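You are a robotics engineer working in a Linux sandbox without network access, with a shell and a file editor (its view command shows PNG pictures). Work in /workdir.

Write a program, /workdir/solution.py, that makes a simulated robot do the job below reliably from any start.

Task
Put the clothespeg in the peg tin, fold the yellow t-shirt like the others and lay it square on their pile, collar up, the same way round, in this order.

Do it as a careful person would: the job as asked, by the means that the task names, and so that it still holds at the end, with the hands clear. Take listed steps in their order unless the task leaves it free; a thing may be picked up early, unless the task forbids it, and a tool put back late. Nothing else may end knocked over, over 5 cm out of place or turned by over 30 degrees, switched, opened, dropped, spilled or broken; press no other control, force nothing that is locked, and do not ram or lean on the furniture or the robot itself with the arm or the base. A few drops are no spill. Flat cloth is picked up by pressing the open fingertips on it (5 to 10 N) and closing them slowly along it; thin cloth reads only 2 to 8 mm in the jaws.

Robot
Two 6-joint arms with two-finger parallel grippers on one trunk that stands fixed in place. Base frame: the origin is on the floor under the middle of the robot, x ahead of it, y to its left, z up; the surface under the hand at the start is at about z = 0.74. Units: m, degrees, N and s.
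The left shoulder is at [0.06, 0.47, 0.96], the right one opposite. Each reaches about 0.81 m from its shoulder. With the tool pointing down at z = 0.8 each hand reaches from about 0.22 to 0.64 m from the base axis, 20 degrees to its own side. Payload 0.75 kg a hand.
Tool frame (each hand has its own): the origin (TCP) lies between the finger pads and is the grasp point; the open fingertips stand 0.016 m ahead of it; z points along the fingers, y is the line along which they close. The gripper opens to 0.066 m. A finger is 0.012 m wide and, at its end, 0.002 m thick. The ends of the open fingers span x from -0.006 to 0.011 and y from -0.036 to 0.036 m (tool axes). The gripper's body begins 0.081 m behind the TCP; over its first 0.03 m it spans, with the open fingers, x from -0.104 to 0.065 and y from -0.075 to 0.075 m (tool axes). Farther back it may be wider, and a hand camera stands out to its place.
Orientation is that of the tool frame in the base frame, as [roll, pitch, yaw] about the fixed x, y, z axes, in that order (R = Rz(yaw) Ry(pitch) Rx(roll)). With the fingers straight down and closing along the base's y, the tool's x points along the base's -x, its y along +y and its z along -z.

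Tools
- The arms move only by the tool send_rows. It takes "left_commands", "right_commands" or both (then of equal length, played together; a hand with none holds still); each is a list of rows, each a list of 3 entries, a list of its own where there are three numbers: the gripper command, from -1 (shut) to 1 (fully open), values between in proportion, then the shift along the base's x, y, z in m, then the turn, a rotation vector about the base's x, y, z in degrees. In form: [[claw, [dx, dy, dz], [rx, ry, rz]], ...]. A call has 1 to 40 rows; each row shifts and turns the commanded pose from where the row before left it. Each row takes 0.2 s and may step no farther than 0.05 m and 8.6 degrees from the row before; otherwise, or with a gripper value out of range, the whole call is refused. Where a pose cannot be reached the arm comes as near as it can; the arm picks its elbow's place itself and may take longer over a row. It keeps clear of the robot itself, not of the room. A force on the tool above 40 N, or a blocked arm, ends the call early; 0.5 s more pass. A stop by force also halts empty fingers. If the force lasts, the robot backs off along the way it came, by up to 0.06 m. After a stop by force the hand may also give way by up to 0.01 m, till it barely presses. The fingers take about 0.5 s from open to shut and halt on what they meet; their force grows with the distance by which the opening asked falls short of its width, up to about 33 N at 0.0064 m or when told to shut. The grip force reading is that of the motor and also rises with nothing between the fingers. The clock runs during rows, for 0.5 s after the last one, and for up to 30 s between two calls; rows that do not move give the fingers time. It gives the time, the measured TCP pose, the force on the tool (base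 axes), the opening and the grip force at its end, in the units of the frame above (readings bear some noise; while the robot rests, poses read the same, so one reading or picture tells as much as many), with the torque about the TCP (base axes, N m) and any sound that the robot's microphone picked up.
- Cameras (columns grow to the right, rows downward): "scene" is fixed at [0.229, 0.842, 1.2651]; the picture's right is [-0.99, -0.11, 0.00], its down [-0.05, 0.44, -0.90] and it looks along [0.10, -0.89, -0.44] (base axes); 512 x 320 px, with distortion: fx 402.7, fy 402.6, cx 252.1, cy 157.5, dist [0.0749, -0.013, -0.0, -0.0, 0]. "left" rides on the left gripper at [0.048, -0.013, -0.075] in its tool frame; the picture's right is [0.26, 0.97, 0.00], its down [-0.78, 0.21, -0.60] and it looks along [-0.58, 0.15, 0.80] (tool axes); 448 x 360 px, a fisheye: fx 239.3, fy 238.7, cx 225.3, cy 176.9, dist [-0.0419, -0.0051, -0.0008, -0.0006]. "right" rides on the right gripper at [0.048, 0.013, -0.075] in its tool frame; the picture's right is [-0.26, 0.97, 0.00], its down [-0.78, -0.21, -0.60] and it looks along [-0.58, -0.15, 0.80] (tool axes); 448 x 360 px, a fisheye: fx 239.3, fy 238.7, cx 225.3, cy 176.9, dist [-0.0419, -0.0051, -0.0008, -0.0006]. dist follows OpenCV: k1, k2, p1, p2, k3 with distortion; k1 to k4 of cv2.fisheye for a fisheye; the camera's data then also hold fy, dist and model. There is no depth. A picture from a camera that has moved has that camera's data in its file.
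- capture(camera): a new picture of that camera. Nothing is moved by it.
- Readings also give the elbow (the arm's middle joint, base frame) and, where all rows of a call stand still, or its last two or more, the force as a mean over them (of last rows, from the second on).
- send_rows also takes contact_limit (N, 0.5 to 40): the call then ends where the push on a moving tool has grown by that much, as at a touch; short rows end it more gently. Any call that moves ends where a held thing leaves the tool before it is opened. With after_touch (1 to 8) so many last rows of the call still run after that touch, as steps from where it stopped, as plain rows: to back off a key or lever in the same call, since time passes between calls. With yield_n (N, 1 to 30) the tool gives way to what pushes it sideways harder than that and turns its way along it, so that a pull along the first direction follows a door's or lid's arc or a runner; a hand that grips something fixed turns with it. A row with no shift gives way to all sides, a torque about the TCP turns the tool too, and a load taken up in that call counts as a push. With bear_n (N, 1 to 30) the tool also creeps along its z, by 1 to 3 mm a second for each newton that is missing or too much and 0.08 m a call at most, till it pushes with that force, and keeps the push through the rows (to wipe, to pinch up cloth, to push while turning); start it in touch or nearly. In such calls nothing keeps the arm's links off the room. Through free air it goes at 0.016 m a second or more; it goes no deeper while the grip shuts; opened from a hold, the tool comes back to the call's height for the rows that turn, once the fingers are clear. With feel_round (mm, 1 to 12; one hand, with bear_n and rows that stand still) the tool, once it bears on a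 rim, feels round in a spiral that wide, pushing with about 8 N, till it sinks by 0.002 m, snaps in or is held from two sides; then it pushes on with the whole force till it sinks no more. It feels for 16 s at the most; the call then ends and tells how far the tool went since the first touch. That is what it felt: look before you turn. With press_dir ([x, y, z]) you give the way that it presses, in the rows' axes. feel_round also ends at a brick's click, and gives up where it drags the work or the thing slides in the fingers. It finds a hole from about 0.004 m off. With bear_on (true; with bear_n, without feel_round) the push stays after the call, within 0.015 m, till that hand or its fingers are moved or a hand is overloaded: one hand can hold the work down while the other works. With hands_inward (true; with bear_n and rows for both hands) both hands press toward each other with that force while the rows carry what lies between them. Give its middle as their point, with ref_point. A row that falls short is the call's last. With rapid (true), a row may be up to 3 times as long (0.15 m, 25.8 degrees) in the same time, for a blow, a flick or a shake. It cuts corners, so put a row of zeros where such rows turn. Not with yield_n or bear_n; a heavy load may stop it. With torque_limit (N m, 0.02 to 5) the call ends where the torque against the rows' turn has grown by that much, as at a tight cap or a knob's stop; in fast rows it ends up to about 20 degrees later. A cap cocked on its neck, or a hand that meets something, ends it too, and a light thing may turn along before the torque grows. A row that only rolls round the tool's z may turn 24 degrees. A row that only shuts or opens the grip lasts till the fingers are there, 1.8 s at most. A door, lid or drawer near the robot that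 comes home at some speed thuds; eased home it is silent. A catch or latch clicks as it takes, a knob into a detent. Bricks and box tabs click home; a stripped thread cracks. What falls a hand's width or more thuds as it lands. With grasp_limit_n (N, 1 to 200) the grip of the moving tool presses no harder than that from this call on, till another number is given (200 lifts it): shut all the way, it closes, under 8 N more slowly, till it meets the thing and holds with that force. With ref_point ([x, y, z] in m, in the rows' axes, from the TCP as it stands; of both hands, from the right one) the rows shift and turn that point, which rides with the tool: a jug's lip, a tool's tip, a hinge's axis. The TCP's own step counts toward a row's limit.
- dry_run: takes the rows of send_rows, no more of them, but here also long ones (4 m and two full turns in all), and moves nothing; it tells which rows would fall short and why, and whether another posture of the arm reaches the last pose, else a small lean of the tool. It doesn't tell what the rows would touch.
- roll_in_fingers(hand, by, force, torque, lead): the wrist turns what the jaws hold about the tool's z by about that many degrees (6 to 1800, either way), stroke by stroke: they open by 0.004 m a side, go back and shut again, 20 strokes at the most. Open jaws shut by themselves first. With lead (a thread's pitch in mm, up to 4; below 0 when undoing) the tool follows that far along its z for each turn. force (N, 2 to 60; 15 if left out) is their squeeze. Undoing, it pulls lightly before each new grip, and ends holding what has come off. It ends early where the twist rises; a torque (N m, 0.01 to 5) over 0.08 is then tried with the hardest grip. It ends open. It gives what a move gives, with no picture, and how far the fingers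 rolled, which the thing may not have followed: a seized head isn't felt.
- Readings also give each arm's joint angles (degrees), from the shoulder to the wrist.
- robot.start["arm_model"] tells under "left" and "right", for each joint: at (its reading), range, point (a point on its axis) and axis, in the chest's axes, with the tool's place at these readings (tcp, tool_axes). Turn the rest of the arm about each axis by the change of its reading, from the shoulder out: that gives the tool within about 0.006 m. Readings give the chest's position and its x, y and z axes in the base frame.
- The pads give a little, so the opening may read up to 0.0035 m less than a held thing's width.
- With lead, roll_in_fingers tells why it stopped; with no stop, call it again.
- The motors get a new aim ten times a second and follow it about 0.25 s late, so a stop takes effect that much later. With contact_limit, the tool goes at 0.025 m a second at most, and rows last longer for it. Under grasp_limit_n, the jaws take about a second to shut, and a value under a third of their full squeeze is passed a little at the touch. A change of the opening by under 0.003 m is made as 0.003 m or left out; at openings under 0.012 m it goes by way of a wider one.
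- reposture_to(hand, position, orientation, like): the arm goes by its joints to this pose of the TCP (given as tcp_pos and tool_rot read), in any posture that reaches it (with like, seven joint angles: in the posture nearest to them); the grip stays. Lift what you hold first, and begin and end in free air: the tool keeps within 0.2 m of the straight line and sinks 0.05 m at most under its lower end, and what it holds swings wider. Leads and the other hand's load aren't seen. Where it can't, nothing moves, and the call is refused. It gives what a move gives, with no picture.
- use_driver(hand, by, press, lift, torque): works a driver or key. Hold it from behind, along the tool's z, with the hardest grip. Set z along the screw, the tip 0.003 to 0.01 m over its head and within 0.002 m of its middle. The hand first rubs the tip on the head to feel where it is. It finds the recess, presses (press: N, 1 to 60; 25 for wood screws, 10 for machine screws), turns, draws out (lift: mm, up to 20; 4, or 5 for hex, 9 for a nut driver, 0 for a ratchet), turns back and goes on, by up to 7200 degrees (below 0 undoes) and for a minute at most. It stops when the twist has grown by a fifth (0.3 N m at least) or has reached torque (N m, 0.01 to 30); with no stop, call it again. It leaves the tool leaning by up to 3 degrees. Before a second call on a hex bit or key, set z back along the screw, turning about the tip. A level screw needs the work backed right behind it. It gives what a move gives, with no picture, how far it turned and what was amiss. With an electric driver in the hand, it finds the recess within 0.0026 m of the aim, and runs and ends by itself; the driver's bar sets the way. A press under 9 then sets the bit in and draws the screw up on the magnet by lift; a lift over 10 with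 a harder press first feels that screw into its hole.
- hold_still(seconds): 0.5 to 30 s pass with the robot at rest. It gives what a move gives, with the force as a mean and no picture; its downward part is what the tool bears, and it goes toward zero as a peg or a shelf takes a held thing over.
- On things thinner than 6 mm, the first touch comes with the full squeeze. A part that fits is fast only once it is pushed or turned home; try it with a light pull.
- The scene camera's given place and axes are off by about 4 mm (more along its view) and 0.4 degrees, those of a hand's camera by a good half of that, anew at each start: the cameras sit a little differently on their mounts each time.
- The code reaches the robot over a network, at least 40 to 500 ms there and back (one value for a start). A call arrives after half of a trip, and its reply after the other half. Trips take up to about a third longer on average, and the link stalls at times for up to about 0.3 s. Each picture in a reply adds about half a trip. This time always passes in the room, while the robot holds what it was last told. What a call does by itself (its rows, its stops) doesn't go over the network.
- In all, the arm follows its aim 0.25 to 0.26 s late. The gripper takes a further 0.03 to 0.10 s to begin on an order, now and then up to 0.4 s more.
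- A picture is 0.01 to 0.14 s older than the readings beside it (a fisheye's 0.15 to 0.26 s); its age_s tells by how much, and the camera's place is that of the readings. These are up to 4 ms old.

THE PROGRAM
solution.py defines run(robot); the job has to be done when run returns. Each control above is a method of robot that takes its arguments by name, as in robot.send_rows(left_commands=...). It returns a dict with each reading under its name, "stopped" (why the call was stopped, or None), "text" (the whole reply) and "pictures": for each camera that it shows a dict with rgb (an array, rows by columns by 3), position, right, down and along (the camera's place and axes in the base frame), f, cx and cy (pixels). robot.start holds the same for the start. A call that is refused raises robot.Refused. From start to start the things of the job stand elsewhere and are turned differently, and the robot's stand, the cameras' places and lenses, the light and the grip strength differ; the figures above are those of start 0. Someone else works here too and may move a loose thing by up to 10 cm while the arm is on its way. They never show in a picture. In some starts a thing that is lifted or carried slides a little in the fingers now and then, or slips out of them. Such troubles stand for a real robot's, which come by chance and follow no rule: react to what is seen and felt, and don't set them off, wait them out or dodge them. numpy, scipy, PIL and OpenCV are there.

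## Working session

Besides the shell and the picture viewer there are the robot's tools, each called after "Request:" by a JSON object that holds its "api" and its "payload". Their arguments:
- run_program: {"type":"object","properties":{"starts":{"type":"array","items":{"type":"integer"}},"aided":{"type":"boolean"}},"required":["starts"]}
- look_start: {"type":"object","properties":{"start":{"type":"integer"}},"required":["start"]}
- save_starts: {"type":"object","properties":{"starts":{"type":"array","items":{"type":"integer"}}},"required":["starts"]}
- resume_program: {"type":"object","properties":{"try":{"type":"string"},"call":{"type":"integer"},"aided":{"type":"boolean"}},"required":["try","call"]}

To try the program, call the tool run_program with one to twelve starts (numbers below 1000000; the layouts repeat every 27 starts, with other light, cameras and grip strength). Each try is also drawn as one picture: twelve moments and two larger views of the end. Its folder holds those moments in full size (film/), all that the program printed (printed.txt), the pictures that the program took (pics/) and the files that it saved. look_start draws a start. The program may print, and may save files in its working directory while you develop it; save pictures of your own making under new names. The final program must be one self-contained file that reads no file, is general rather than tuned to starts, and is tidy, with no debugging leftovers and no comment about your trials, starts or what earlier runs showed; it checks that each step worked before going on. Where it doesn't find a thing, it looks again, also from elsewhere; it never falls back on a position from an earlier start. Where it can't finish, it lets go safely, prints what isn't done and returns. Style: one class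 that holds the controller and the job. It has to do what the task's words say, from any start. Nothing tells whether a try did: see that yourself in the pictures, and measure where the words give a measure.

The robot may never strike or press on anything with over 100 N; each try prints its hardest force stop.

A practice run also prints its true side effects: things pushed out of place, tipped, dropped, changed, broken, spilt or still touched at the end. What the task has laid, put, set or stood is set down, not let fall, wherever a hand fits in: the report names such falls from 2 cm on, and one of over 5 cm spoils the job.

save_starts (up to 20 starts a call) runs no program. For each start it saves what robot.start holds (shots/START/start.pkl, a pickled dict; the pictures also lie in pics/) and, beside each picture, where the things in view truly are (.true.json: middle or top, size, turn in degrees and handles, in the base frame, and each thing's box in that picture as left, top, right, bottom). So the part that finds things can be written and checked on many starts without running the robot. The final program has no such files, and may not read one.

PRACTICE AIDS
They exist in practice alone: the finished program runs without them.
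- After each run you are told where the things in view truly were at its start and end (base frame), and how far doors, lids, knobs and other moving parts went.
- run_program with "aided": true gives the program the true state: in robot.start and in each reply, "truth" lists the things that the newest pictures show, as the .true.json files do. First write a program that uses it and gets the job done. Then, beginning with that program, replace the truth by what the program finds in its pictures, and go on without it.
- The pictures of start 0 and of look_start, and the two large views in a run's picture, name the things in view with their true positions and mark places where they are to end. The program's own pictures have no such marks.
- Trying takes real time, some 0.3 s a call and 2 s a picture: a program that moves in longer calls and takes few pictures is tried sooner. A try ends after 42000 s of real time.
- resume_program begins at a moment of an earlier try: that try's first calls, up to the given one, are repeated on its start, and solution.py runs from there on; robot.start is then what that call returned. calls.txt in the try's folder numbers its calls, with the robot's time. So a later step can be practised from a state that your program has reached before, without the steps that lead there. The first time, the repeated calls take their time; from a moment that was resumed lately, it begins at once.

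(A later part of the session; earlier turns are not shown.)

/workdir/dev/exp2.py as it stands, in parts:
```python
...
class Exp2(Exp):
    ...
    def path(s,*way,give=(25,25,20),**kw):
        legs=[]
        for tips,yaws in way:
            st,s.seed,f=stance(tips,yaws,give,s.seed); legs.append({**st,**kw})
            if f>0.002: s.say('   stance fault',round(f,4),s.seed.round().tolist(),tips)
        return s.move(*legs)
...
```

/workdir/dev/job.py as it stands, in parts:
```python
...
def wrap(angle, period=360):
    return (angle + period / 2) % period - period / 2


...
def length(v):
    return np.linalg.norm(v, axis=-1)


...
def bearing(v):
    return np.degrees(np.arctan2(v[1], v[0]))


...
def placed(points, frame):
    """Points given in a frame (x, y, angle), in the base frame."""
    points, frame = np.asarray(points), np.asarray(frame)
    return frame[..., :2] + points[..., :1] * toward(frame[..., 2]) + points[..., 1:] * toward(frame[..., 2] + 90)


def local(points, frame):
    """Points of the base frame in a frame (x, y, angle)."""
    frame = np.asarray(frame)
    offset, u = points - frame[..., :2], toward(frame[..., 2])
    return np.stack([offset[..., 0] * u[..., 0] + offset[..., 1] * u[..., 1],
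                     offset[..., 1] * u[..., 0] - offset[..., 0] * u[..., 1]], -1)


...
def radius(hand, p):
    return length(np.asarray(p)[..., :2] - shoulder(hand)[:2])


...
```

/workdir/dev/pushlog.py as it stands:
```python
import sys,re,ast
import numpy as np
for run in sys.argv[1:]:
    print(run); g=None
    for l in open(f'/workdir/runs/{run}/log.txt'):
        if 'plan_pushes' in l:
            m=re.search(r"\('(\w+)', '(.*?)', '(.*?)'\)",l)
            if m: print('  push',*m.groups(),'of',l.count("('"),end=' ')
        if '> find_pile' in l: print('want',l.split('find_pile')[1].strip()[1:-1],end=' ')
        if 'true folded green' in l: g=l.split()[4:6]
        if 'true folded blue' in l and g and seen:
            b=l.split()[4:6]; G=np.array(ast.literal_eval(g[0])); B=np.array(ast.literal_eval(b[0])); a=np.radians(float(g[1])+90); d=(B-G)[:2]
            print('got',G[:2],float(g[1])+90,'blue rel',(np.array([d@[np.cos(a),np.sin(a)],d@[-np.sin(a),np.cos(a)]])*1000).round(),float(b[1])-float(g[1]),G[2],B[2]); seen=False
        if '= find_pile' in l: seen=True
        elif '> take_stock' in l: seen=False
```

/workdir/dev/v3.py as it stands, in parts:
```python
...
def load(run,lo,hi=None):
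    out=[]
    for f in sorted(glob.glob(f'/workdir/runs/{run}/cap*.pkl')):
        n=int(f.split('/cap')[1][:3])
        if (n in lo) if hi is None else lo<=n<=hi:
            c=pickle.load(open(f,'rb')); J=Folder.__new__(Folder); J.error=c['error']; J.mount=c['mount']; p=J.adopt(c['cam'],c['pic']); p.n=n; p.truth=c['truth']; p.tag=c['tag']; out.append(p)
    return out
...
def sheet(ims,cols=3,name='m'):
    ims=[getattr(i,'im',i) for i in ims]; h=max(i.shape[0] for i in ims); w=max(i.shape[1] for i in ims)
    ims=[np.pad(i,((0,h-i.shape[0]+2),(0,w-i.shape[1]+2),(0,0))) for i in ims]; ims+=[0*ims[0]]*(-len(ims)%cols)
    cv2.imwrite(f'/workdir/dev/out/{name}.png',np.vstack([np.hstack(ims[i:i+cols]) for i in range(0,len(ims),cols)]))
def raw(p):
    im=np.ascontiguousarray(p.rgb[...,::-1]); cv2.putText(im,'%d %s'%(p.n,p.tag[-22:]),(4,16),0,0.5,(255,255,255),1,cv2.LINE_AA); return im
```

Request:
{"api": "run_program", "payload": {"starts": [3,8,12,20,7,26], "aided": true}}

```text
start 3: the program ran to its end; ended at 106 s after 65 calls; force stops 0; side effects: wash pile was pushed out of place; picture: runs/018_start3/film.png
truly, at the start (base frame, m): clothespeg middle [0.438, 0.059, 0.748], turned 22.0 degrees; wash tin top [0.711, -0.341, 0.744], turned -73.0 degrees; yellow t-shirt middle [0.555, 0.271, 0.777], its own corners (two of the hem, then the upper outer ends) [[0.538, 0.251, 0.745], [0.549, 0.302, 0.746], [0.524, 0.356, 0.745], [0.603, 0.222, 0.745]], the middle of its top edge [0.552, 0.297, 0.813], 18% lying open; washing tray middle [0.551, 0.279, 0.76], turned -93.0 degrees
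truly, at the end (base frame, m): clothespeg middle [0.718, -0.334, 0.752], turned -69.0 degrees; wash tin top [0.704, -0.343, 0.744], turned -71.0 degrees; yellow t-shirt middle [0.555, 0.271, 0.777], its own corners (two of the hem, then the upper outer ends) [[0.538, 0.251, 0.745], [0.549, 0.302, 0.746], [0.524, 0.356, 0.745], [0.603, 0.222, 0.745]], the middle of its top edge [0.552, 0.297, 0.813], 18% lying open; folded green t-shirt middle [0.403, -0.186, 0.771], turned -139.0 degrees; folded blue t-shirt middle [0.402, -0.193, 0.75], turned -141.0 degrees; washing tray middle [0.551, 0.279, 0.76], turned -93.0 degrees
Trouble: the pile could not be pushed into place

start 8: the program ran to its end; ended at 133 s after 71 calls; force stops 0; side effects: wash pile was pushed out of place; picture: runs/018_start8/film.png
truly, at the start (base frame, m): clothespeg middle [0.511, 0.195, 0.748], turned -59.0 degrees; wash tin top [0.742, -0.307, 0.744], turned -69.0 degrees; yellow t-shirt middle [0.579, 0.42, 0.777], its own corners (two of the hem, then the upper outer ends) [[0.57, 0.396, 0.745], [0.563, 0.448, 0.746], [0.522, 0.49, 0.745], [0.641, 0.389, 0.745]], the middle of its top edge [0.568, 0.444, 0.813], 18% lying open; washing tray middle [0.573, 0.426, 0.76], turned -74.0 degrees; folded green t-shirt middle [0.512, -0.324, 0.771], turned -91.0 degrees; folded blue t-shirt middle [0.523, -0.333, 0.75], turned -94.0 degrees
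truly, at the end (base frame, m): clothespeg middle [0.756, -0.293, 0.752], turned -62.0 degrees; wash tin top [0.734, -0.307, 0.744], turned -64.0 degrees; yellow t-shirt middle [0.579, 0.42, 0.777], its own corners (two of the hem, then the upper outer ends) [[0.57, 0.396, 0.745], [0.563, 0.448, 0.746], [0.522, 0.49, 0.745], [0.641, 0.389, 0.745]], the middle of its top edge [0.568, 0.444, 0.813], 18% lying open; folded green t-shirt middle [0.45, -0.171, 0.771], turned -137.0 degrees; folded blue t-shirt middle [0.448, -0.179, 0.75], turned -139.0 degrees; washing tray middle [0.573, 0.426, 0.76], turned -74.0 degrees
Trouble: the pile could not be pushed into place

start 12: the program ran to its end; ended at 194 s after 89 calls; force stops 0; side effects: none; picture: runs/018_start12/film.png
truly, at the start (base frame, m): clothespeg middle [0.294, 0.069, 0.748], turned 95.0 degrees; wash tin top [0.624, -0.492, 0.744], turned -127.0 degrees; yellow t-shirt middle [0.418, 0.294, 0.777], its own corners (two of the hem, then the upper outer ends) [[0.403, 0.274, 0.745], [0.411, 0.325, 0.746], [0.384, 0.378, 0.745], [0.468, 0.247, 0.745]], the middle of its top edge [0.415, 0.32, 0.813], 18% lying open; washing tray middle [0.414, 0.302, 0.76], turned -91.0 degrees; folded green t-shirt middle [0.372, -0.459, 0.771], turned -87.0 degrees; folded blue t-shirt middle [0.385, -0.465, 0.75], turned -89.0 degrees
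truly, at the end (base frame, m): clothespeg middle [0.622, -0.491, 0.752], turned 52.0 degrees; wash tin top [0.624, -0.492, 0.744], turned -127.0 degrees; yellow t-shirt middle [0.418, 0.294, 0.777], its own corners (two of the hem, then the upper outer ends) [[0.403, 0.274, 0.745], [0.411, 0.325, 0.746], [0.384, 0.378, 0.745], [0.468, 0.247, 0.745]], the middle of its top edge [0.415, 0.32, 0.813], 18% lying open; folded green t-shirt middle [0.357, -0.469, 0.771], turned -86.0 degrees; washing tray middle [0.414, 0.302, 0.76], turned -91.0 degrees; folded blue t-shirt middle [0.362, -0.467, 0.75], turned -88.0 degrees

start 20: the program ran to its end; ended at 190 s after 102 calls; force stops 0; side effects: none; picture: runs/018_start20/film.png
truly, at the start (base frame, m): clothespeg middle [0.395, 0.168, 0.748], turned 6.0 degrees; wash tin top [0.7, -0.209, 0.744], turned -56.0 degrees; yellow t-shirt middle [0.483, 0.423, 0.777], its own corners (two of the hem, then the upper outer ends) [[0.463, 0.407, 0.745], [0.483, 0.455, 0.746], [0.469, 0.513, 0.745], [0.521, 0.366, 0.745]], the middle of its top edge [0.486, 0.449, 0.813], 18% lying open; washing tray middle [0.481, 0.431, 0.76], turned -104.0 degrees; folded green t-shirt middle [0.439, -0.242, 0.771], turned -85.0 degrees; folded blue t-shirt middle [0.453, -0.246, 0.75], turned -88.0 degrees
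truly, at the end (base frame, m): clothespeg middle [0.711, -0.196, 0.752], turned -54.0 degrees; wash tin top [0.689, -0.214, 0.744], turned -54.0 degrees; yellow t-shirt middle [0.483, 0.423, 0.777], its own corners (two of the hem, then the upper outer ends) [[0.463, 0.407, 0.745], [0.483, 0.455, 0.746], [0.469, 0.513, 0.745], [0.521, 0.366, 0.745]], the middle of its top edge [0.486, 0.449, 0.813], 18% lying open; folded green t-shirt middle [0.432, -0.242, 0.771], turned -89.0 degrees; washing tray middle [0.481, 0.431, 0.76], turned -104.0 degrees; folded blue t-shirt middle [0.44, -0.245, 0.75], turned -88.0 degrees

start 7: the program ran to its end; ended at 326 s after 198 calls; force stops 1, the hardest at 40 N; side effects: wash pile was pushed out of place; picture: runs/018_start7/film.png
truly, at the start (base frame, m): clothespeg middle [0.403, 0.127, 0.748], turned -141.0 degrees; wash tin top [0.638, -0.36, 0.744], turned -86.0 degrees; yellow t-shirt middle [0.464, 0.33, 0.777], its own corners (two of the hem, then the upper outer ends) [[0.444, 0.315, 0.745], [0.467, 0.362, 0.746], [0.456, 0.421, 0.745], [0.499, 0.271, 0.745]], the middle of its top edge [0.469, 0.356, 0.813], 18% lying open; washing tray middle [0.463, 0.339, 0.76], turned -108.0 degrees; folded green t-shirt middle [0.414, -0.426, 0.771], turned -91.0 degrees; folded blue t-shirt middle [0.425, -0.436, 0.75], turned -94.0 degrees
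truly, at the end (base frame, m): clothespeg middle [0.668, -0.359, 0.752], turned -87.0 degrees; wash tin top [0.666, -0.361, 0.744], turned -87.0 degrees; yellow t-shirt middle [0.464, 0.33, 0.777], its own corners (two of the hem, then the upper outer ends) [[0.444, 0.315, 0.745], [0.467, 0.362, 0.746], [0.456, 0.421, 0.745], [0.499, 0.271, 0.745]], the middle of its top edge [0.469, 0.356, 0.813], 18% lying open; folded green t-shirt middle [0.471, -0.08, 0.771], turned 178.0 degrees; folded blue t-shirt middle [0.468, -0.084, 0.75], turned 177.0 degrees; washing tray middle [0.463, 0.339, 0.76], turned -108.0 degrees; peg tin middle [0.666, -0.361, 0.762], turned -87.0 degrees
Peg: the grasp missed the peg
Peg: a move ended early (stopped in row 5 (right hand): the held thing left the tool; the commanded pose is now the measured one)
Pile: a move ended early (stopped in row 8 (left hand): the force on the tool passed its limit at 40 N (the readings are from after the stop); the commanded pose is now the measured one)
Trouble: the pile could not be pushed into place

start 26: the program ran to its end; ended at 66 s after 48 calls; force stops 0; side effects: none; picture: runs/018_start26/film.png
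truly, at the start (base frame, m): clothespeg middle [0.301, 0.051, 0.748], turned 139.0 degrees; yellow t-shirt middle [0.432, 0.302, 0.777], its own corners (two of the hem, then the upper outer ends) [[0.419, 0.281, 0.745], [0.423, 0.333, 0.746], [0.391, 0.384, 0.745], [0.486, 0.26, 0.745]], the middle of its top edge [0.427, 0.328, 0.813], 18% lying open; washing tray middle [0.428, 0.31, 0.76], turned -86.0 degrees
truly, at the end (base frame, m): clothespeg middle [0.301, 0.051, 0.748], turned 139.0 degrees; wash tin top [0.607, -0.356, 0.744], turned -82.0 degrees; yellow t-shirt middle [0.432, 0.302, 0.777], its own corners (two of the hem, then the upper outer ends) [[0.419, 0.281, 0.745], [0.423, 0.333, 0.746], [0.391, 0.384, 0.745], [0.486, 0.26, 0.745]], the middle of its top edge [0.427, 0.328, 0.813], 18% lying open; washing tray middle [0.428, 0.31, 0.76], turned -86.0 degrees; folded green t-shirt middle [0.377, -0.443, 0.771], turned -85.0 degrees; folded blue t-shirt middle [0.39, -0.447, 0.75], turned -88.0 degrees
Trouble: the tin, the pile and the tray with the shirt were not all found
```

```bash
cd /workdir; python3 dev/pushlog.py 018_start3 018_start8 018_start12 018_start20 018_start7; grep -v "^#" runs/018_start26/log.txt | cut -c1-160 | head -30; grep -n "grasp_peg\|deliver\|peg_in\|true clothespeg" runs/018_start7/log.txt | cut -c1-190 | head -60
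```

```text
018_start3
want [0.467, -0.483, 4.492] got [ 0.466 -0.482] 3.0 blue rel [12. -7.] -3.0 0.771 0.75
  push right [0.43, -0.575, 93.903] [0.427, -0.371, 50.588] of 2 want [0.514, -0.329, -39.412] got [ 0.513 -0.322] -40.0 blue rel [ 6. -4.] -2.0 0.771 0.75
  push right [0.573, -0.419, 140.332] [0.458, -0.301, 122.456] of 1 want [0.431, -0.193, -57.544] got [ 0.403 -0.186] -49.0 blue rel [ 5. -5.] -2.0 0.771 0.75
018_start8
want [0.517, -0.322, 0.336] got [ 0.512 -0.324] -1.0 blue rel [11. -9.] -3.0 0.771 0.75
  push right [0.479, -0.411, 89.85] [0.436, -0.256, 46.534] of 2 want [0.524, -0.218, -43.466] got [ 0.534 -0.24 ] -43.0 blue rel [ 5. -6.] -2.0 0.771 0.75
  push right [0.595, -0.333, 138.14] [0.583, -0.313, 138.14] of 2 want [0.527, -0.216, -41.86] got [ 0.504 -0.211] -42.0 blue rel [ 5. -6.] -2.0 0.771 0.75
  push right [0.573, -0.297, 138.855] [0.515, -0.279, 126.48] of 1 want [0.472, -0.179, -53.52] got [ 0.45  -0.171] -47.0 blue rel [ 4. -7.] -2.0 0.771 0.75
018_start12
want [0.372, -0.455, 4.165] got [ 0.372 -0.459] 3.0 blue rel [13. -7.] -2.0 0.771 0.75
  push right [0.36, -0.546, 94.219] [0.384, -0.259, 94.219] of 3 want [0.392, -0.17, 4.219] got [ 0.367 -0.17 ] 9.0 blue rel [13.  1.] -3.0 0.771 0.75
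  push right [0.322, -0.087, 279.695] [0.363, -0.328, 332.293] of 2 want [0.453, -0.345, 62.293] got [ 0.464 -0.333] 61.0 blue rel [ 8. -1.] -3.0 0.771 0.75
  push right [0.557, -0.34, 152.193] [0.515, -0.28, 171.445] of 2 want [0.423, -0.304, 81.445] got [ 0.411 -0.311] 85.0 blue rel [11. -9.] -3.0 0.771 0.75
  push right [0.421, -0.419, 85.955] [0.44, -0.268, 102.457] of 1 want [0.4, -0.169, 102.457] got [ 0.399 -0.169] 101.0 blue rel [9. 3.] -2.0 0.771 0.75
  push right [0.407, -0.059, 282.229] [0.464, -0.362, 195.598] of 2 want [0.354, -0.36, 15.598] got [ 0.341 -0.372] 40.0 blue rel [-2. -2.] -3.0 0.771 0.75
  push right [0.31, -0.279, 310.869] [0.413, -0.385, 279.93] of 2 want [0.388, -0.479, 9.93] got [ 0.391 -0.481] 10.0 blue rel [5. 4.] -2.0 0.771 0.75
  push right [0.39, -0.569, 100.655] [0.37, -0.547, 94.467] of 1 want [0.377, -0.458, 4.467] got [ 0.386 -0.449] 7.0 blue rel [6. 4.] -2.0 0.771 0.75
  push right [0.49, -0.449, 188.278] [0.478, -0.454, 186.903] of 1 want [0.371, -0.448, 6.903] got [ 0.356 -0.451] 9.0 blue rel [5. 5.] -2.0 0.771 0.75
  push right [0.375, -0.356, 280.051] [0.388, -0.369, 275.238] of 1 want [0.358, -0.46, 5.238] got [ 0.357 -0.469] 4.0 blue rel [5. 2.] -2.0 0.771 0.75
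018_start20
want [0.431, -0.242, 5.256] got [ 0.439 -0.242] 5.0 blue rel [14. -5.] -3.0 0.771 0.75
  push right [0.471, -0.15, 275.508] [0.497, -0.199, 261.069] of 2 want [0.434, -0.278, -8.931] got [ 0.438 -0.283] -10.0 blue rel [ 12. -10.] -1.0 0.771 0.75
  push right [0.377, -0.363, 80.836] [0.359, -0.203, 37.52] of 1 want [0.452, -0.179, -52.48] got [ 0.478 -0.205] -52.0 blue rel [ 8. -5.] 3.0 0.771 0.75
  push right [0.536, -0.286, 127.875] [0.514, -0.258, 127.875] of 1 want [0.449, -0.174, -52.125] got [ 0.448 -0.162] -56.0 blue rel [ 7. -6.] 3.0 0.771 0.75
  push right [0.53, -0.229, 124.386] [0.502, -0.187, 129.887] of 3 want [0.407, -0.128, -50.113] got [ 0.417 -0.116] -58.0 blue rel [ 7. -6.] 3.0 0.771 0.75
  push right [0.368, -0.016, -57.597] [0.468, -0.247, -57.597] of 2 want [0.51, -0.346, -57.597] got [ 0.527 -0.346] -58.0 blue rel [ 4. -6.] 1.0 0.771 0.75
  push right [0.597, -0.421, 122.111] [0.524, -0.242, 162.333] of 3 want [0.415, -0.233, -17.667] got [ 0.413 -0.227] -36.0 blue rel [ 2. -3.] 1.0 0.771 0.75
  push right [0.394, -0.327, 54.27] [0.469, -0.273, 78.334] of 2 want [0.437, -0.177, -11.666] got [ 0.438 -0.176] -12.0 blue rel [  6. -10.] 2.0 0.771 0.75
  push right [0.406, -0.081, 259.072] [0.378, -0.15, 274.542] of 1 want [0.426, -0.235, 4.542] got [ 0.432 -0.242] 1.0 blue rel [ 8. -3.] 1.0 0.771 0.75
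018_start7
want [0.409, -0.425, -0.307] got [ 0.414 -0.426] -1.0 blue rel [ 11. -10.] -3.0 0.771 0.75
  push right [0.384, -0.513, 89.591] [0.391, -0.313, 67.59] of 2 want [0.441, -0.238, -22.41] got [ 0.452 -0.243] -18.0 blue rel [ 9. -3.] -3.0 0.771 0.75
  push right [0.385, -0.315, 72.154] [0.375, -0.206, 43.277] of 2 want [0.465, -0.173, -46.723] got [ 0.486 -0.188] -46.0 blue rel [ 6. -6.] 0.0 0.771 0.75
  push right [0.39, -0.221, 44.454] [0.393, -0.203, 39.641] of 1 want [0.485, -0.176, -50.359] got [ 0.495 -0.18 ] -50.0 blue rel [ 6. -7.] 0.0 0.771 0.75
  push right [0.442, -0.078, -48.708] [0.461, -0.081, -53.521] of 5 want [0.498, -0.186, -53.521] got [ 0.504 -0.192] -51.0 blue rel [ 5. -5.] 0.0 0.771 0.75
  push right [0.406, -0.218, 40.136] [0.425, -0.166, 25.698] of 5 want [0.52, -0.162, -64.302] got [ 0.529 -0.176] -63.0 blue rel [ 6. -8.] 0.0 0.771 0.75
  push right [0.422, -0.172, 27.943] [0.457, -0.129, 13.504] of 5 want [0.554, -0.157, -76.496] got [ 0.56 -0.16] -76.0 blue rel [10.  0.] 0.0 0.771 0.75
  push right [0.548, -0.271, 104.321] [0.493, -0.22, 85.069] of 5 want [0.534, -0.117, -94.931] got [ 0.542 -0.109] -89.0 blue rel [11. -2.] 0.0 0.771 0.75
  push right [0.575, -0.215, 91.608] [0.531, -0.091, 91.608] of 4 want [0.494, 0.014, -88.392] got [0.521 0.013] 266.0 blue rel [ 7. -8.] -1.0 0.771 0.75
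  push left [0.557, 0.113, -93.642] [0.499, -0.032, -93.642] of 4 want [0.458, -0.136, -93.642] got [ 0.518 -0.083] 266.0 blue rel [ 7. -5.] 0.0 0.771 0.75
  push right [0.545, -0.187, 87.863] [0.525, -0.117, 87.863] of 4 want [0.495, -0.01, -92.137] got [ 0.518 -0.01 ] 264.0 blue rel [ 6. -8.] 0.0 0.771 0.75
  push right [0.537, -0.121, 85.312] [0.529, -0.086, 85.312] of 4 want [0.503, 0.022, -94.688] got [0.518 0.013] 264.0 blue rel [ 5. -8.] 0.0 0.771 0.75
  push left [0.555, 0.112, -94.453] [0.496, -0.032, -94.453] of 4 want [0.453, -0.135, -94.453] got [ 0.507 -0.128] 270.0 blue rel [ 5. -3.] 0.0 0.771 0.75
  push right [0.522, -0.232, 91.512] [0.478, -0.141, 80.511] of 4 want [0.48, -0.033, -99.489] got [ 0.497 -0.032] 259.0 blue rel [ 4. -9.] -1.0 0.771 0.75
  push left [0.525, 0.068, -100.119] [0.441, -0.073, -82.242] of 3 want [0.44, -0.18, -82.242] got [ 0.488 -0.172] -81.0 blue rel [3. 5.] -1.0 0.771 0.75
  push right [0.518, -0.271, 99.703] [0.462, -0.187, 88.702] of 4 want [0.449, -0.081, -91.298] got [ 0.471 -0.08 ] 268.0 blue rel [ 4. -3.] -1.0 0.771 0.75
 > take_stock 
  = calibrate False (cpu 6.6)
   errors [0. 0. 0. 0. 0. 0.] [0. 0. 0. 0. 0. 0.]
  = calibrate False (cpu 16.1)
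   errors [0. 0. 0. 0. 0. 0.] [0. 0. 0. 0. 0. 0.]
  = calibrate False (cpu 14.8)
   errors [0. 0. 0. 0. 0. 0.] [0. 0. 0. 0. 0. 0.]
  ! take_stock the tin, the pile and the tray with the shirt were not all found
13:      true clothespeg [0.403,0.127,0.748] -141.0
27:  = peg_in [0.396, 0.128, 42.0, 0.74] (cpu 3.2)
28:  > grasp_peg [left [0.396, 0.128, 42.0, 0.74] 0]
29:#21 stow_peg.grasp_peg [33.6 s,11 rows,real 13/108]  | l [0.374,0.108,0.888] e[-1,6,-4] lean 1 F[-3,4,0] w66.1 | r [0.34,-0.42,1.04] e[3,-1,2] lean 2 F[3,0,2] w66.1
33:   = peg_in [0.396, 0.124, 42.0, 0.74] (cpu 1.1)
34:#23 stow_peg.grasp_peg [35.8 s,2 rows,real 4/116]  | l [0.396,0.124,0.798] e[-3,1,3] lean 1 F[1,-1,1] w40.0
35:#24 stow_peg.grasp_peg [37.8 s,4 rows,real 5/121]  | l [0.399,0.123,0.758] e[-4,3,0] lean 1 F[0,1,0] w0.0
36:   ! grasp_peg the grasp missed the peg
49:  = peg_in [0.32, 0.152, 36.0, 0.74] (cpu 3.3)
50:  > grasp_peg [left [0.32, 0.152, 36.0, 0.74] 0]
51:#46 stow_peg.grasp_peg [65.2 s,11 rows,real 15/202]  | l [0.296,0.134,0.888] e[-2,6,-1] lean 1 F[-2,3,0] w66.1 | r [0.34,-0.42,1.04] e[4,-1,1] lean 2 F[3,0,2] w66.1
55:   = peg_in [0.32, 0.148, 36.0, 0.74] (cpu 1.1)
56:#48 stow_peg.grasp_peg [67.5 s,2 rows,real 4/209]  | l [0.32,0.148,0.798] e[-8,0,4] lean 1 F[0,-1,2] w40.0
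57:#49 stow_peg.grasp_peg [69.5 s,4 rows,real 5/214]  | l [0.328,0.148,0.758] e[-10,2,-1] lean 1 F[-2,2,2] w14.8
58:  > deliver_peg [left [0.38, -0.03, 0.759] [[-0.94, 0.342, 0.0], [0.342, 0.94, 0.0], [0.0, 0.0, -1.0]]]
59:#50 stow_peg.deliver_peg [72.1 s,10 rows,real 8/222]  | l [0.38,-0.03,0.824] e[-1,5,-8] lean 0 F[-4,8,-1] w14.8
60:#51 stow_peg.deliver_peg [73.3 s,3 rows,real 5/227]  | l [0.381,-0.035,0.759] e[2,4,-2] lean 2 F[-1,3,6] w14.8
61:#52 stow_peg.deliver_peg [74.8 s,3 rows,real 4/230]  | l [0.381,-0.035,0.839] e[-2,8,-22] lean 1 F[3,-5,-2] w29.9
70:  = peg_in [0.38, -0.028, 162.0, 0.74] (cpu 2.0)
71:  > grasp_peg [right [0.38, -0.028, 162.0, 0.74] -0.000]
72:#64 stow_peg.grasp_peg [87.5 s,10 rows,real 10/269]  | l [0.34,0.42,1.04] e[2,-4,-1] lean 1 F[2,-1,1] w65.9 | r [0.351,-0.019,0.888] e[-5,-3,-2] lean 0 F[-3,-6,-1] w66.1
76:   = peg_in [0.38, -0.024, 162.0, 0.74] (cpu 1.1)
77:#66 stow_peg.grasp_peg [89.9 s,3 rows,real 6/279]  | r [0.38,-0.024,0.798] e[-4,-2,0] lean 1 F[-4,-4,1] w40.0
78:#67 stow_peg.grasp_peg [91.9 s,4 rows,real 7/286]  | r [0.384,-0.022,0.758] e[-6,-1,0] lean 0 F[-2,-1,2] w14.9
79:  > deliver_peg [right [0.632, -0.364, 0.764] [[0.078, -0.997, 0.0], [-0.997, -0.078, 0.0], [0.0, 0.0, -1.0]]]
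80:#68 stow_peg.deliver_peg [93.9 s,17 rows,real 7/293] stopped in row 5 (right hand): the held thing left the tool; the commanded pose is now the measured one | r [0.632,-0.364,0.829] e[-20
81:   ! deliver_peg a move ended early (stopped in row 5 (right hand): the held thing left the tool; the commanded pose is now the measured one)
94:  = peg_in [0.38, -0.032, 168.0, 0.74] (cpu 3.6)
95:  > grasp_peg [right [0.38, -0.032, 168.0, 0.74] -0.000]
96:#90 stow_peg.grasp_peg [120.8 s,10 rows,real 13/381]  | l [0.34,0.42,1.04] e[0,-7,1] lean 1 F[1,-1,1] w65.9 | r [0.351,-0.026,0.888] e[-2,-1,3] lean 1 F[-3,-5,0] w66.1
100:   = peg_in [0.384, -0.028, 168.0, 0.74] (cpu 0.9)
101:#92 stow_peg.grasp_peg [123.0 s,3 rows,real 4/388]  | r [0.384,-0.028,0.798] e[-3,-2,1] lean 1 F[-4,-5,1] w40.0
102:#93 stow_peg.grasp_peg [125.0 s,4 rows,real 5/392]  | r [0.387,-0.026,0.758] e[-3,-1,2] lean 1 F[-4,-4,1] w14.8
103:  > deliver_peg [right [0.643, -0.362, 0.764] [[0.09, -0.996, 0.0], [-0.996, -0.09, 0.0], [0.0, 0.0, -1.0]]]
104:#94 stow_peg.deliver_peg [129.1 s,17 rows,real 13/405]  | r [0.643,-0.362,0.829] e[-4,2,0] lean 2 F[-9,-2,0] w14.8
105:#95 stow_peg.deliver_peg [130.7 s,3 rows,real 5/411]  | r [0.647,-0.363,0.764] e[-1,4,4] lean 1 F[1,0,0] w14.8
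106:#96 stow_peg.deliver_peg [131.9 s,3 rows,real 3/414]  | r [0.647,-0.363,0.844] e[-6,4,-13] lean 2 F[0,0,-2] w29.9
113:  = peg_in [0.64, -0.36, 96.0, 0.752] (cpu 1.1)
114:      true clothespeg [0.647,-0.359,0.752] -85.0
205:      true clothespeg [0.667,-0.354,0.752] -88.0
219:      true clothespeg [0.668,-0.359,0.752] -87.0
```

```bash
cd /workdir; cat > dev/pushfit.py <<'E'
import sys,re,ast; sys.path.insert(0,'/workdir/dev')
from job import *
rows=[]
for run in sys.argv[1:]:
    g=None; prev=None; push=None; seen=False
    for l in open(f'/workdir/runs/{run}/log.txt'):
        if 'plan_push' in l:
            m=re.search(r"\('(\w+)', '(.*?)', '(.*?)'\)",l); push=m and (m[1],np.array(ast.literal_eval(m[2])),np.array(ast.literal_eval(m[3])))
        if '= find_pile' in l: seen=True
        if 'true folded blue' in l and seen:
            b=l.split()[4:6]; cur=np.r_[ast.literal_eval(b[0])[:2],float(b[1])+90]; seen=False
            if push and prev is not None:
                h,a,z=push; r0=np.r_[local(prev[:2],a)*1000,wrap(prev[2]-a[2],90)]; r1=np.r_[local(cur[:2],z)*1000,wrap(cur[2]-z[2],90)]
                face=round(wrap(a[2]-prev[2])/90)*90; turn=wrap(z[2]-a[2]); mid=(a[2]+turn/2); c0=prev[:2]; c1=placed(r0[:2]/1000,z)
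                trav=length(c1-c0); rows.append((h[0],face,trav*1000,turn,np.radians(turn)/trav,wrap(bearing(c1-c0)-mid),wrap(bearing(z[:2]-a[:2])-mid),*r0,*r1,radius(h,z)*100)); push=None
            prev=cur
for r in sorted(rows,key=lambda r:abs(r[4])): print('%s face %4d trav %3.0f turn %4.0f bend %5.1f slip %4.0f fingerdir %4.0f | behind %3.0f aside %4.0f ang %3.0f -> %3.0f %4.0f %3.0f  r%.0f'%r)
E
python3 dev/pushfit.py 018_start3 018_start8 018_start12 018_start20 018_start7; grep -B1 -A2 "push \[left" runs/018_start7/log.txt | grep "^#" | cut -c1-250
```

```text
r face -180 trav  23 turn    0 bend   0.0 slip  -17 fingerdir  -17 | behind 102 aside  -23 ang  -3 -> 122  -17  -2  r55
r face   90 trav 288 turn    0 bend   0.0 slip   -9 fingerdir   -9 | behind  79 aside  -31 ang  -3 ->  92   -3   2  r39
r face  180 trav  36 turn    0 bend   0.0 slip    0 fingerdir    0 | behind  92 aside    1 ang   3 -> 110   -1  -1  r50
r face    0 trav 252 turn    0 bend   0.0 slip   -9 fingerdir   -9 | behind 117 aside  -19 ang   3 -> 120  -10   1  r46
r face -180 trav 132 turn    0 bend   0.0 slip   18 fingerdir   18 | behind  96 aside   32 ang  -1 ->  98   15  -7  r60
l face    0 trav 156 turn    0 bend   0.0 slip  -18 fingerdir  -18 | behind 109 aside  -37 ang  -1 ->  57   17  -0  r67
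r face -180 trav  73 turn    0 bend   0.0 slip   18 fingerdir   18 | behind  96 aside   37 ang  -2 -> 101   20  -4  r58
r face -180 trav  36 turn    0 bend   0.0 slip   18 fingerdir   18 | behind 103 aside   37 ang  -1 ->  93   27  -1  r61
l face    0 trav 156 turn    0 bend   0.0 slip  -18 fingerdir  -18 | behind 106 aside  -37 ang  -2 -> 100   16   4  r66
r face    0 trav 147 turn   17 bend   2.0 slip    1 fingerdir  -11 | behind 118 aside    8 ang  -4 -> 114   22  -3  r43
r face -180 trav  12 turn   -1 bend  -2.0 slip    5 fingerdir   15 | behind  97 aside  -19 ang  -3 -> 116  -23   0  r42
r face -180 trav 156 turn  -18 bend  -2.0 slip   -9 fingerdir    3 | behind 102 aside  -32 ang  -2 -> 121  -11   7  r43
l face    0 trav 156 turn   18 bend   2.0 slip  -18 fingerdir  -30 | behind 107 aside  -19 ang  -2 -> 107   38   0  r66
r face -180 trav  96 turn  -11 bend  -2.0 slip   19 fingerdir   30 | behind  99 aside   15 ang  -2 -> 107    9  -3  r53
r face  180 trav  47 turn    6 bend   2.0 slip    7 fingerdir   -3 | behind  95 aside   36 ang   3 -> 103   27  -5  r52
r face -180 trav  95 turn  -11 bend  -2.0 slip   19 fingerdir   29 | behind 100 aside    8 ang  -2 -> 103   -4  -2  r49
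r face   90 trav 182 turn  -22 bend  -2.1 slip    1 fingerdir    9 | behind  77 aside  -40 ang  -4 ->  85  -39   1  r37
r face -180 trav  50 turn  -12 bend  -4.3 slip    9 fingerdir   30 | behind 103 aside  -13 ang  -3 -> 120   -6   5  r49
r face  -90 trav 119 turn  -31 bend  -4.5 slip   -1 fingerdir   19 | behind  93 aside  -39 ang  -4 ->  87  -33  -2  r36
r face  180 trav 153 turn   40 bend   4.6 slip  -12 fingerdir  -30 | behind  96 aside   26 ang   1 -> 109   23 -17  r52
r face   90 trav  23 turn   -6 bend  -4.7 slip   18 fingerdir   35 | behind  90 aside  -22 ang  -3 -> 101  -29   1  r32
r face  -90 trav  56 turn   15 bend   4.9 slip    2 fingerdir  -19 | behind  97 aside   55 ang   1 -> 100   54  -3  r45
r face   90 trav 154 turn  -43 bend  -4.9 slip    1 fingerdir   19 | behind  84 aside  -54 ang  -4 ->  88  -41  -3  r38
r face  -90 trav 183 turn   53 bend   5.0 slip   -9 fingerdir  -26 | behind  89 aside   44 ang  -4 ->  93   50  -4  r33
r face  -90 trav  42 turn  -14 bend  -6.1 slip    5 fingerdir   30 | behind  94 aside  -27 ang  -4 -> 102  -34  -2  r51
r face   90 trav  51 turn   19 bend   6.6 slip  -18 fingerdir  -37 | behind  84 aside   30 ang  -4 ->  90   35   1  r49
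r face  -90 trav  13 turn   -5 bend  -6.6 slip   18 fingerdir   37 | behind  85 aside  -30 ang  -3 ->  95  -35  -3  r34
r face   90 trav  63 turn   24 bend   6.6 slip   -9 fingerdir  -31 | behind  89 aside   41 ang   1 ->  79   44   2  r45
r face    0 trav  12 turn   -5 bend  -7.1 slip   15 fingerdir   42 | behind 118 aside  -34 ang  -1 -> 120  -36   3  r56
r face -180 trav  46 turn  -19 bend  -7.3 slip   24 fingerdir   42 | behind  94 aside  -40 ang  -0 -> 104  -38   6  r50
r face   90 trav 104 turn  -43 bend  -7.3 slip   23 fingerdir   37 | behind  78 aside  -44 ang  -4 ->  73  -66  -2  r43
r face   90 trav  34 turn  -14 bend  -7.4 slip   20 fingerdir   37 | behind  86 aside  -48 ang  -1 ->  82  -60   1  r48
r face   90 trav  34 turn  -14 bend  -7.5 slip   11 fingerdir   30 | behind  85 aside  -60 ang  -1 ->  93  -65   0  r52
r face   90 trav  66 turn  -29 bend  -7.7 slip   21 fingerdir   38 | behind  86 aside  -51 ang  -3 ->  88  -69   1  r41
r face   90 trav  11 turn   -5 bend  -7.7 slip   22 fingerdir   38 | behind  86 aside  -49 ang  -0 ->  87  -54   0  r43
r face -180 trav 197 turn  -87 bend  -7.7 slip   22 fingerdir   42 | behind  97 aside  -34 ang  -3 -> 122  -21  21  r42
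r face   90 trav  93 turn  -43 bend  -8.1 slip   25 fingerdir   37 | behind  78 aside  -59 ang  -2 ->  88  -82   3  r40
#154 return_pile.push [241.4 s,12 rows,real 12/746]  | l [0.559,0.159,0.758] e[0,3,-2] lean 22 F[-1,1,2] w65.9 | r [0.34,-0.42,1.04] e[2,5,5] lean 1 F[3,1,1] w65.9
#155 return_pile.push [243.7 s,14 rows,real 11/757] stopped in row 8 (left hand): the force on the tool passed its limit at 40 N (the readings are from after the stop); the commanded pose is now the measured one | l [0.502,0.015,0.885] e[34,26,-131] 
#173 return_pile.push [275.9 s,12 rows,real 12/851]  | l [0.559,0.158,0.758] e[8,0,9] lean 22 F[1,0,2] w65.9 | r [0.34,-0.42,1.04] e[2,7,2] lean 1 F[3,1,2] w65.9 stops so far: 1, the hardest at 40 N
#174 return_pile.push [279.4 s,14 rows,real 16/868]  | l [0.499,0.015,0.885] e[4,-5,-6] lean 24 F[-2,2,-1] w65.9 stops so far: 1, the hardest at 40 N
#186 return_pile.push [302.9 s,13 rows,real 12/938]  | l [0.533,0.113,0.758] e[4,0,9] lean 22 F[0,-1,2] w65.9 | r [0.34,-0.42,1.04] e[5,4,6] lean 1 F[4,1,1] w65.9 stops so far: 1, the hardest at 40 N
#187 return_pile.push [307.3 s,18 rows,real 17/955]  | l [0.435,-0.028,0.885] e[1,2,-13] lean 20 F[0,0,-3] w65.9 stops so far: 1, the hardest at 40 N
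```

```bash
cd /workdir/dev; python3 - <<'E'
from v3 import *
P=load('018_start26',1,16)
sheet([raw(p) for p in P[:5]+P[-1:]])
E
```

```text
(no output)
```

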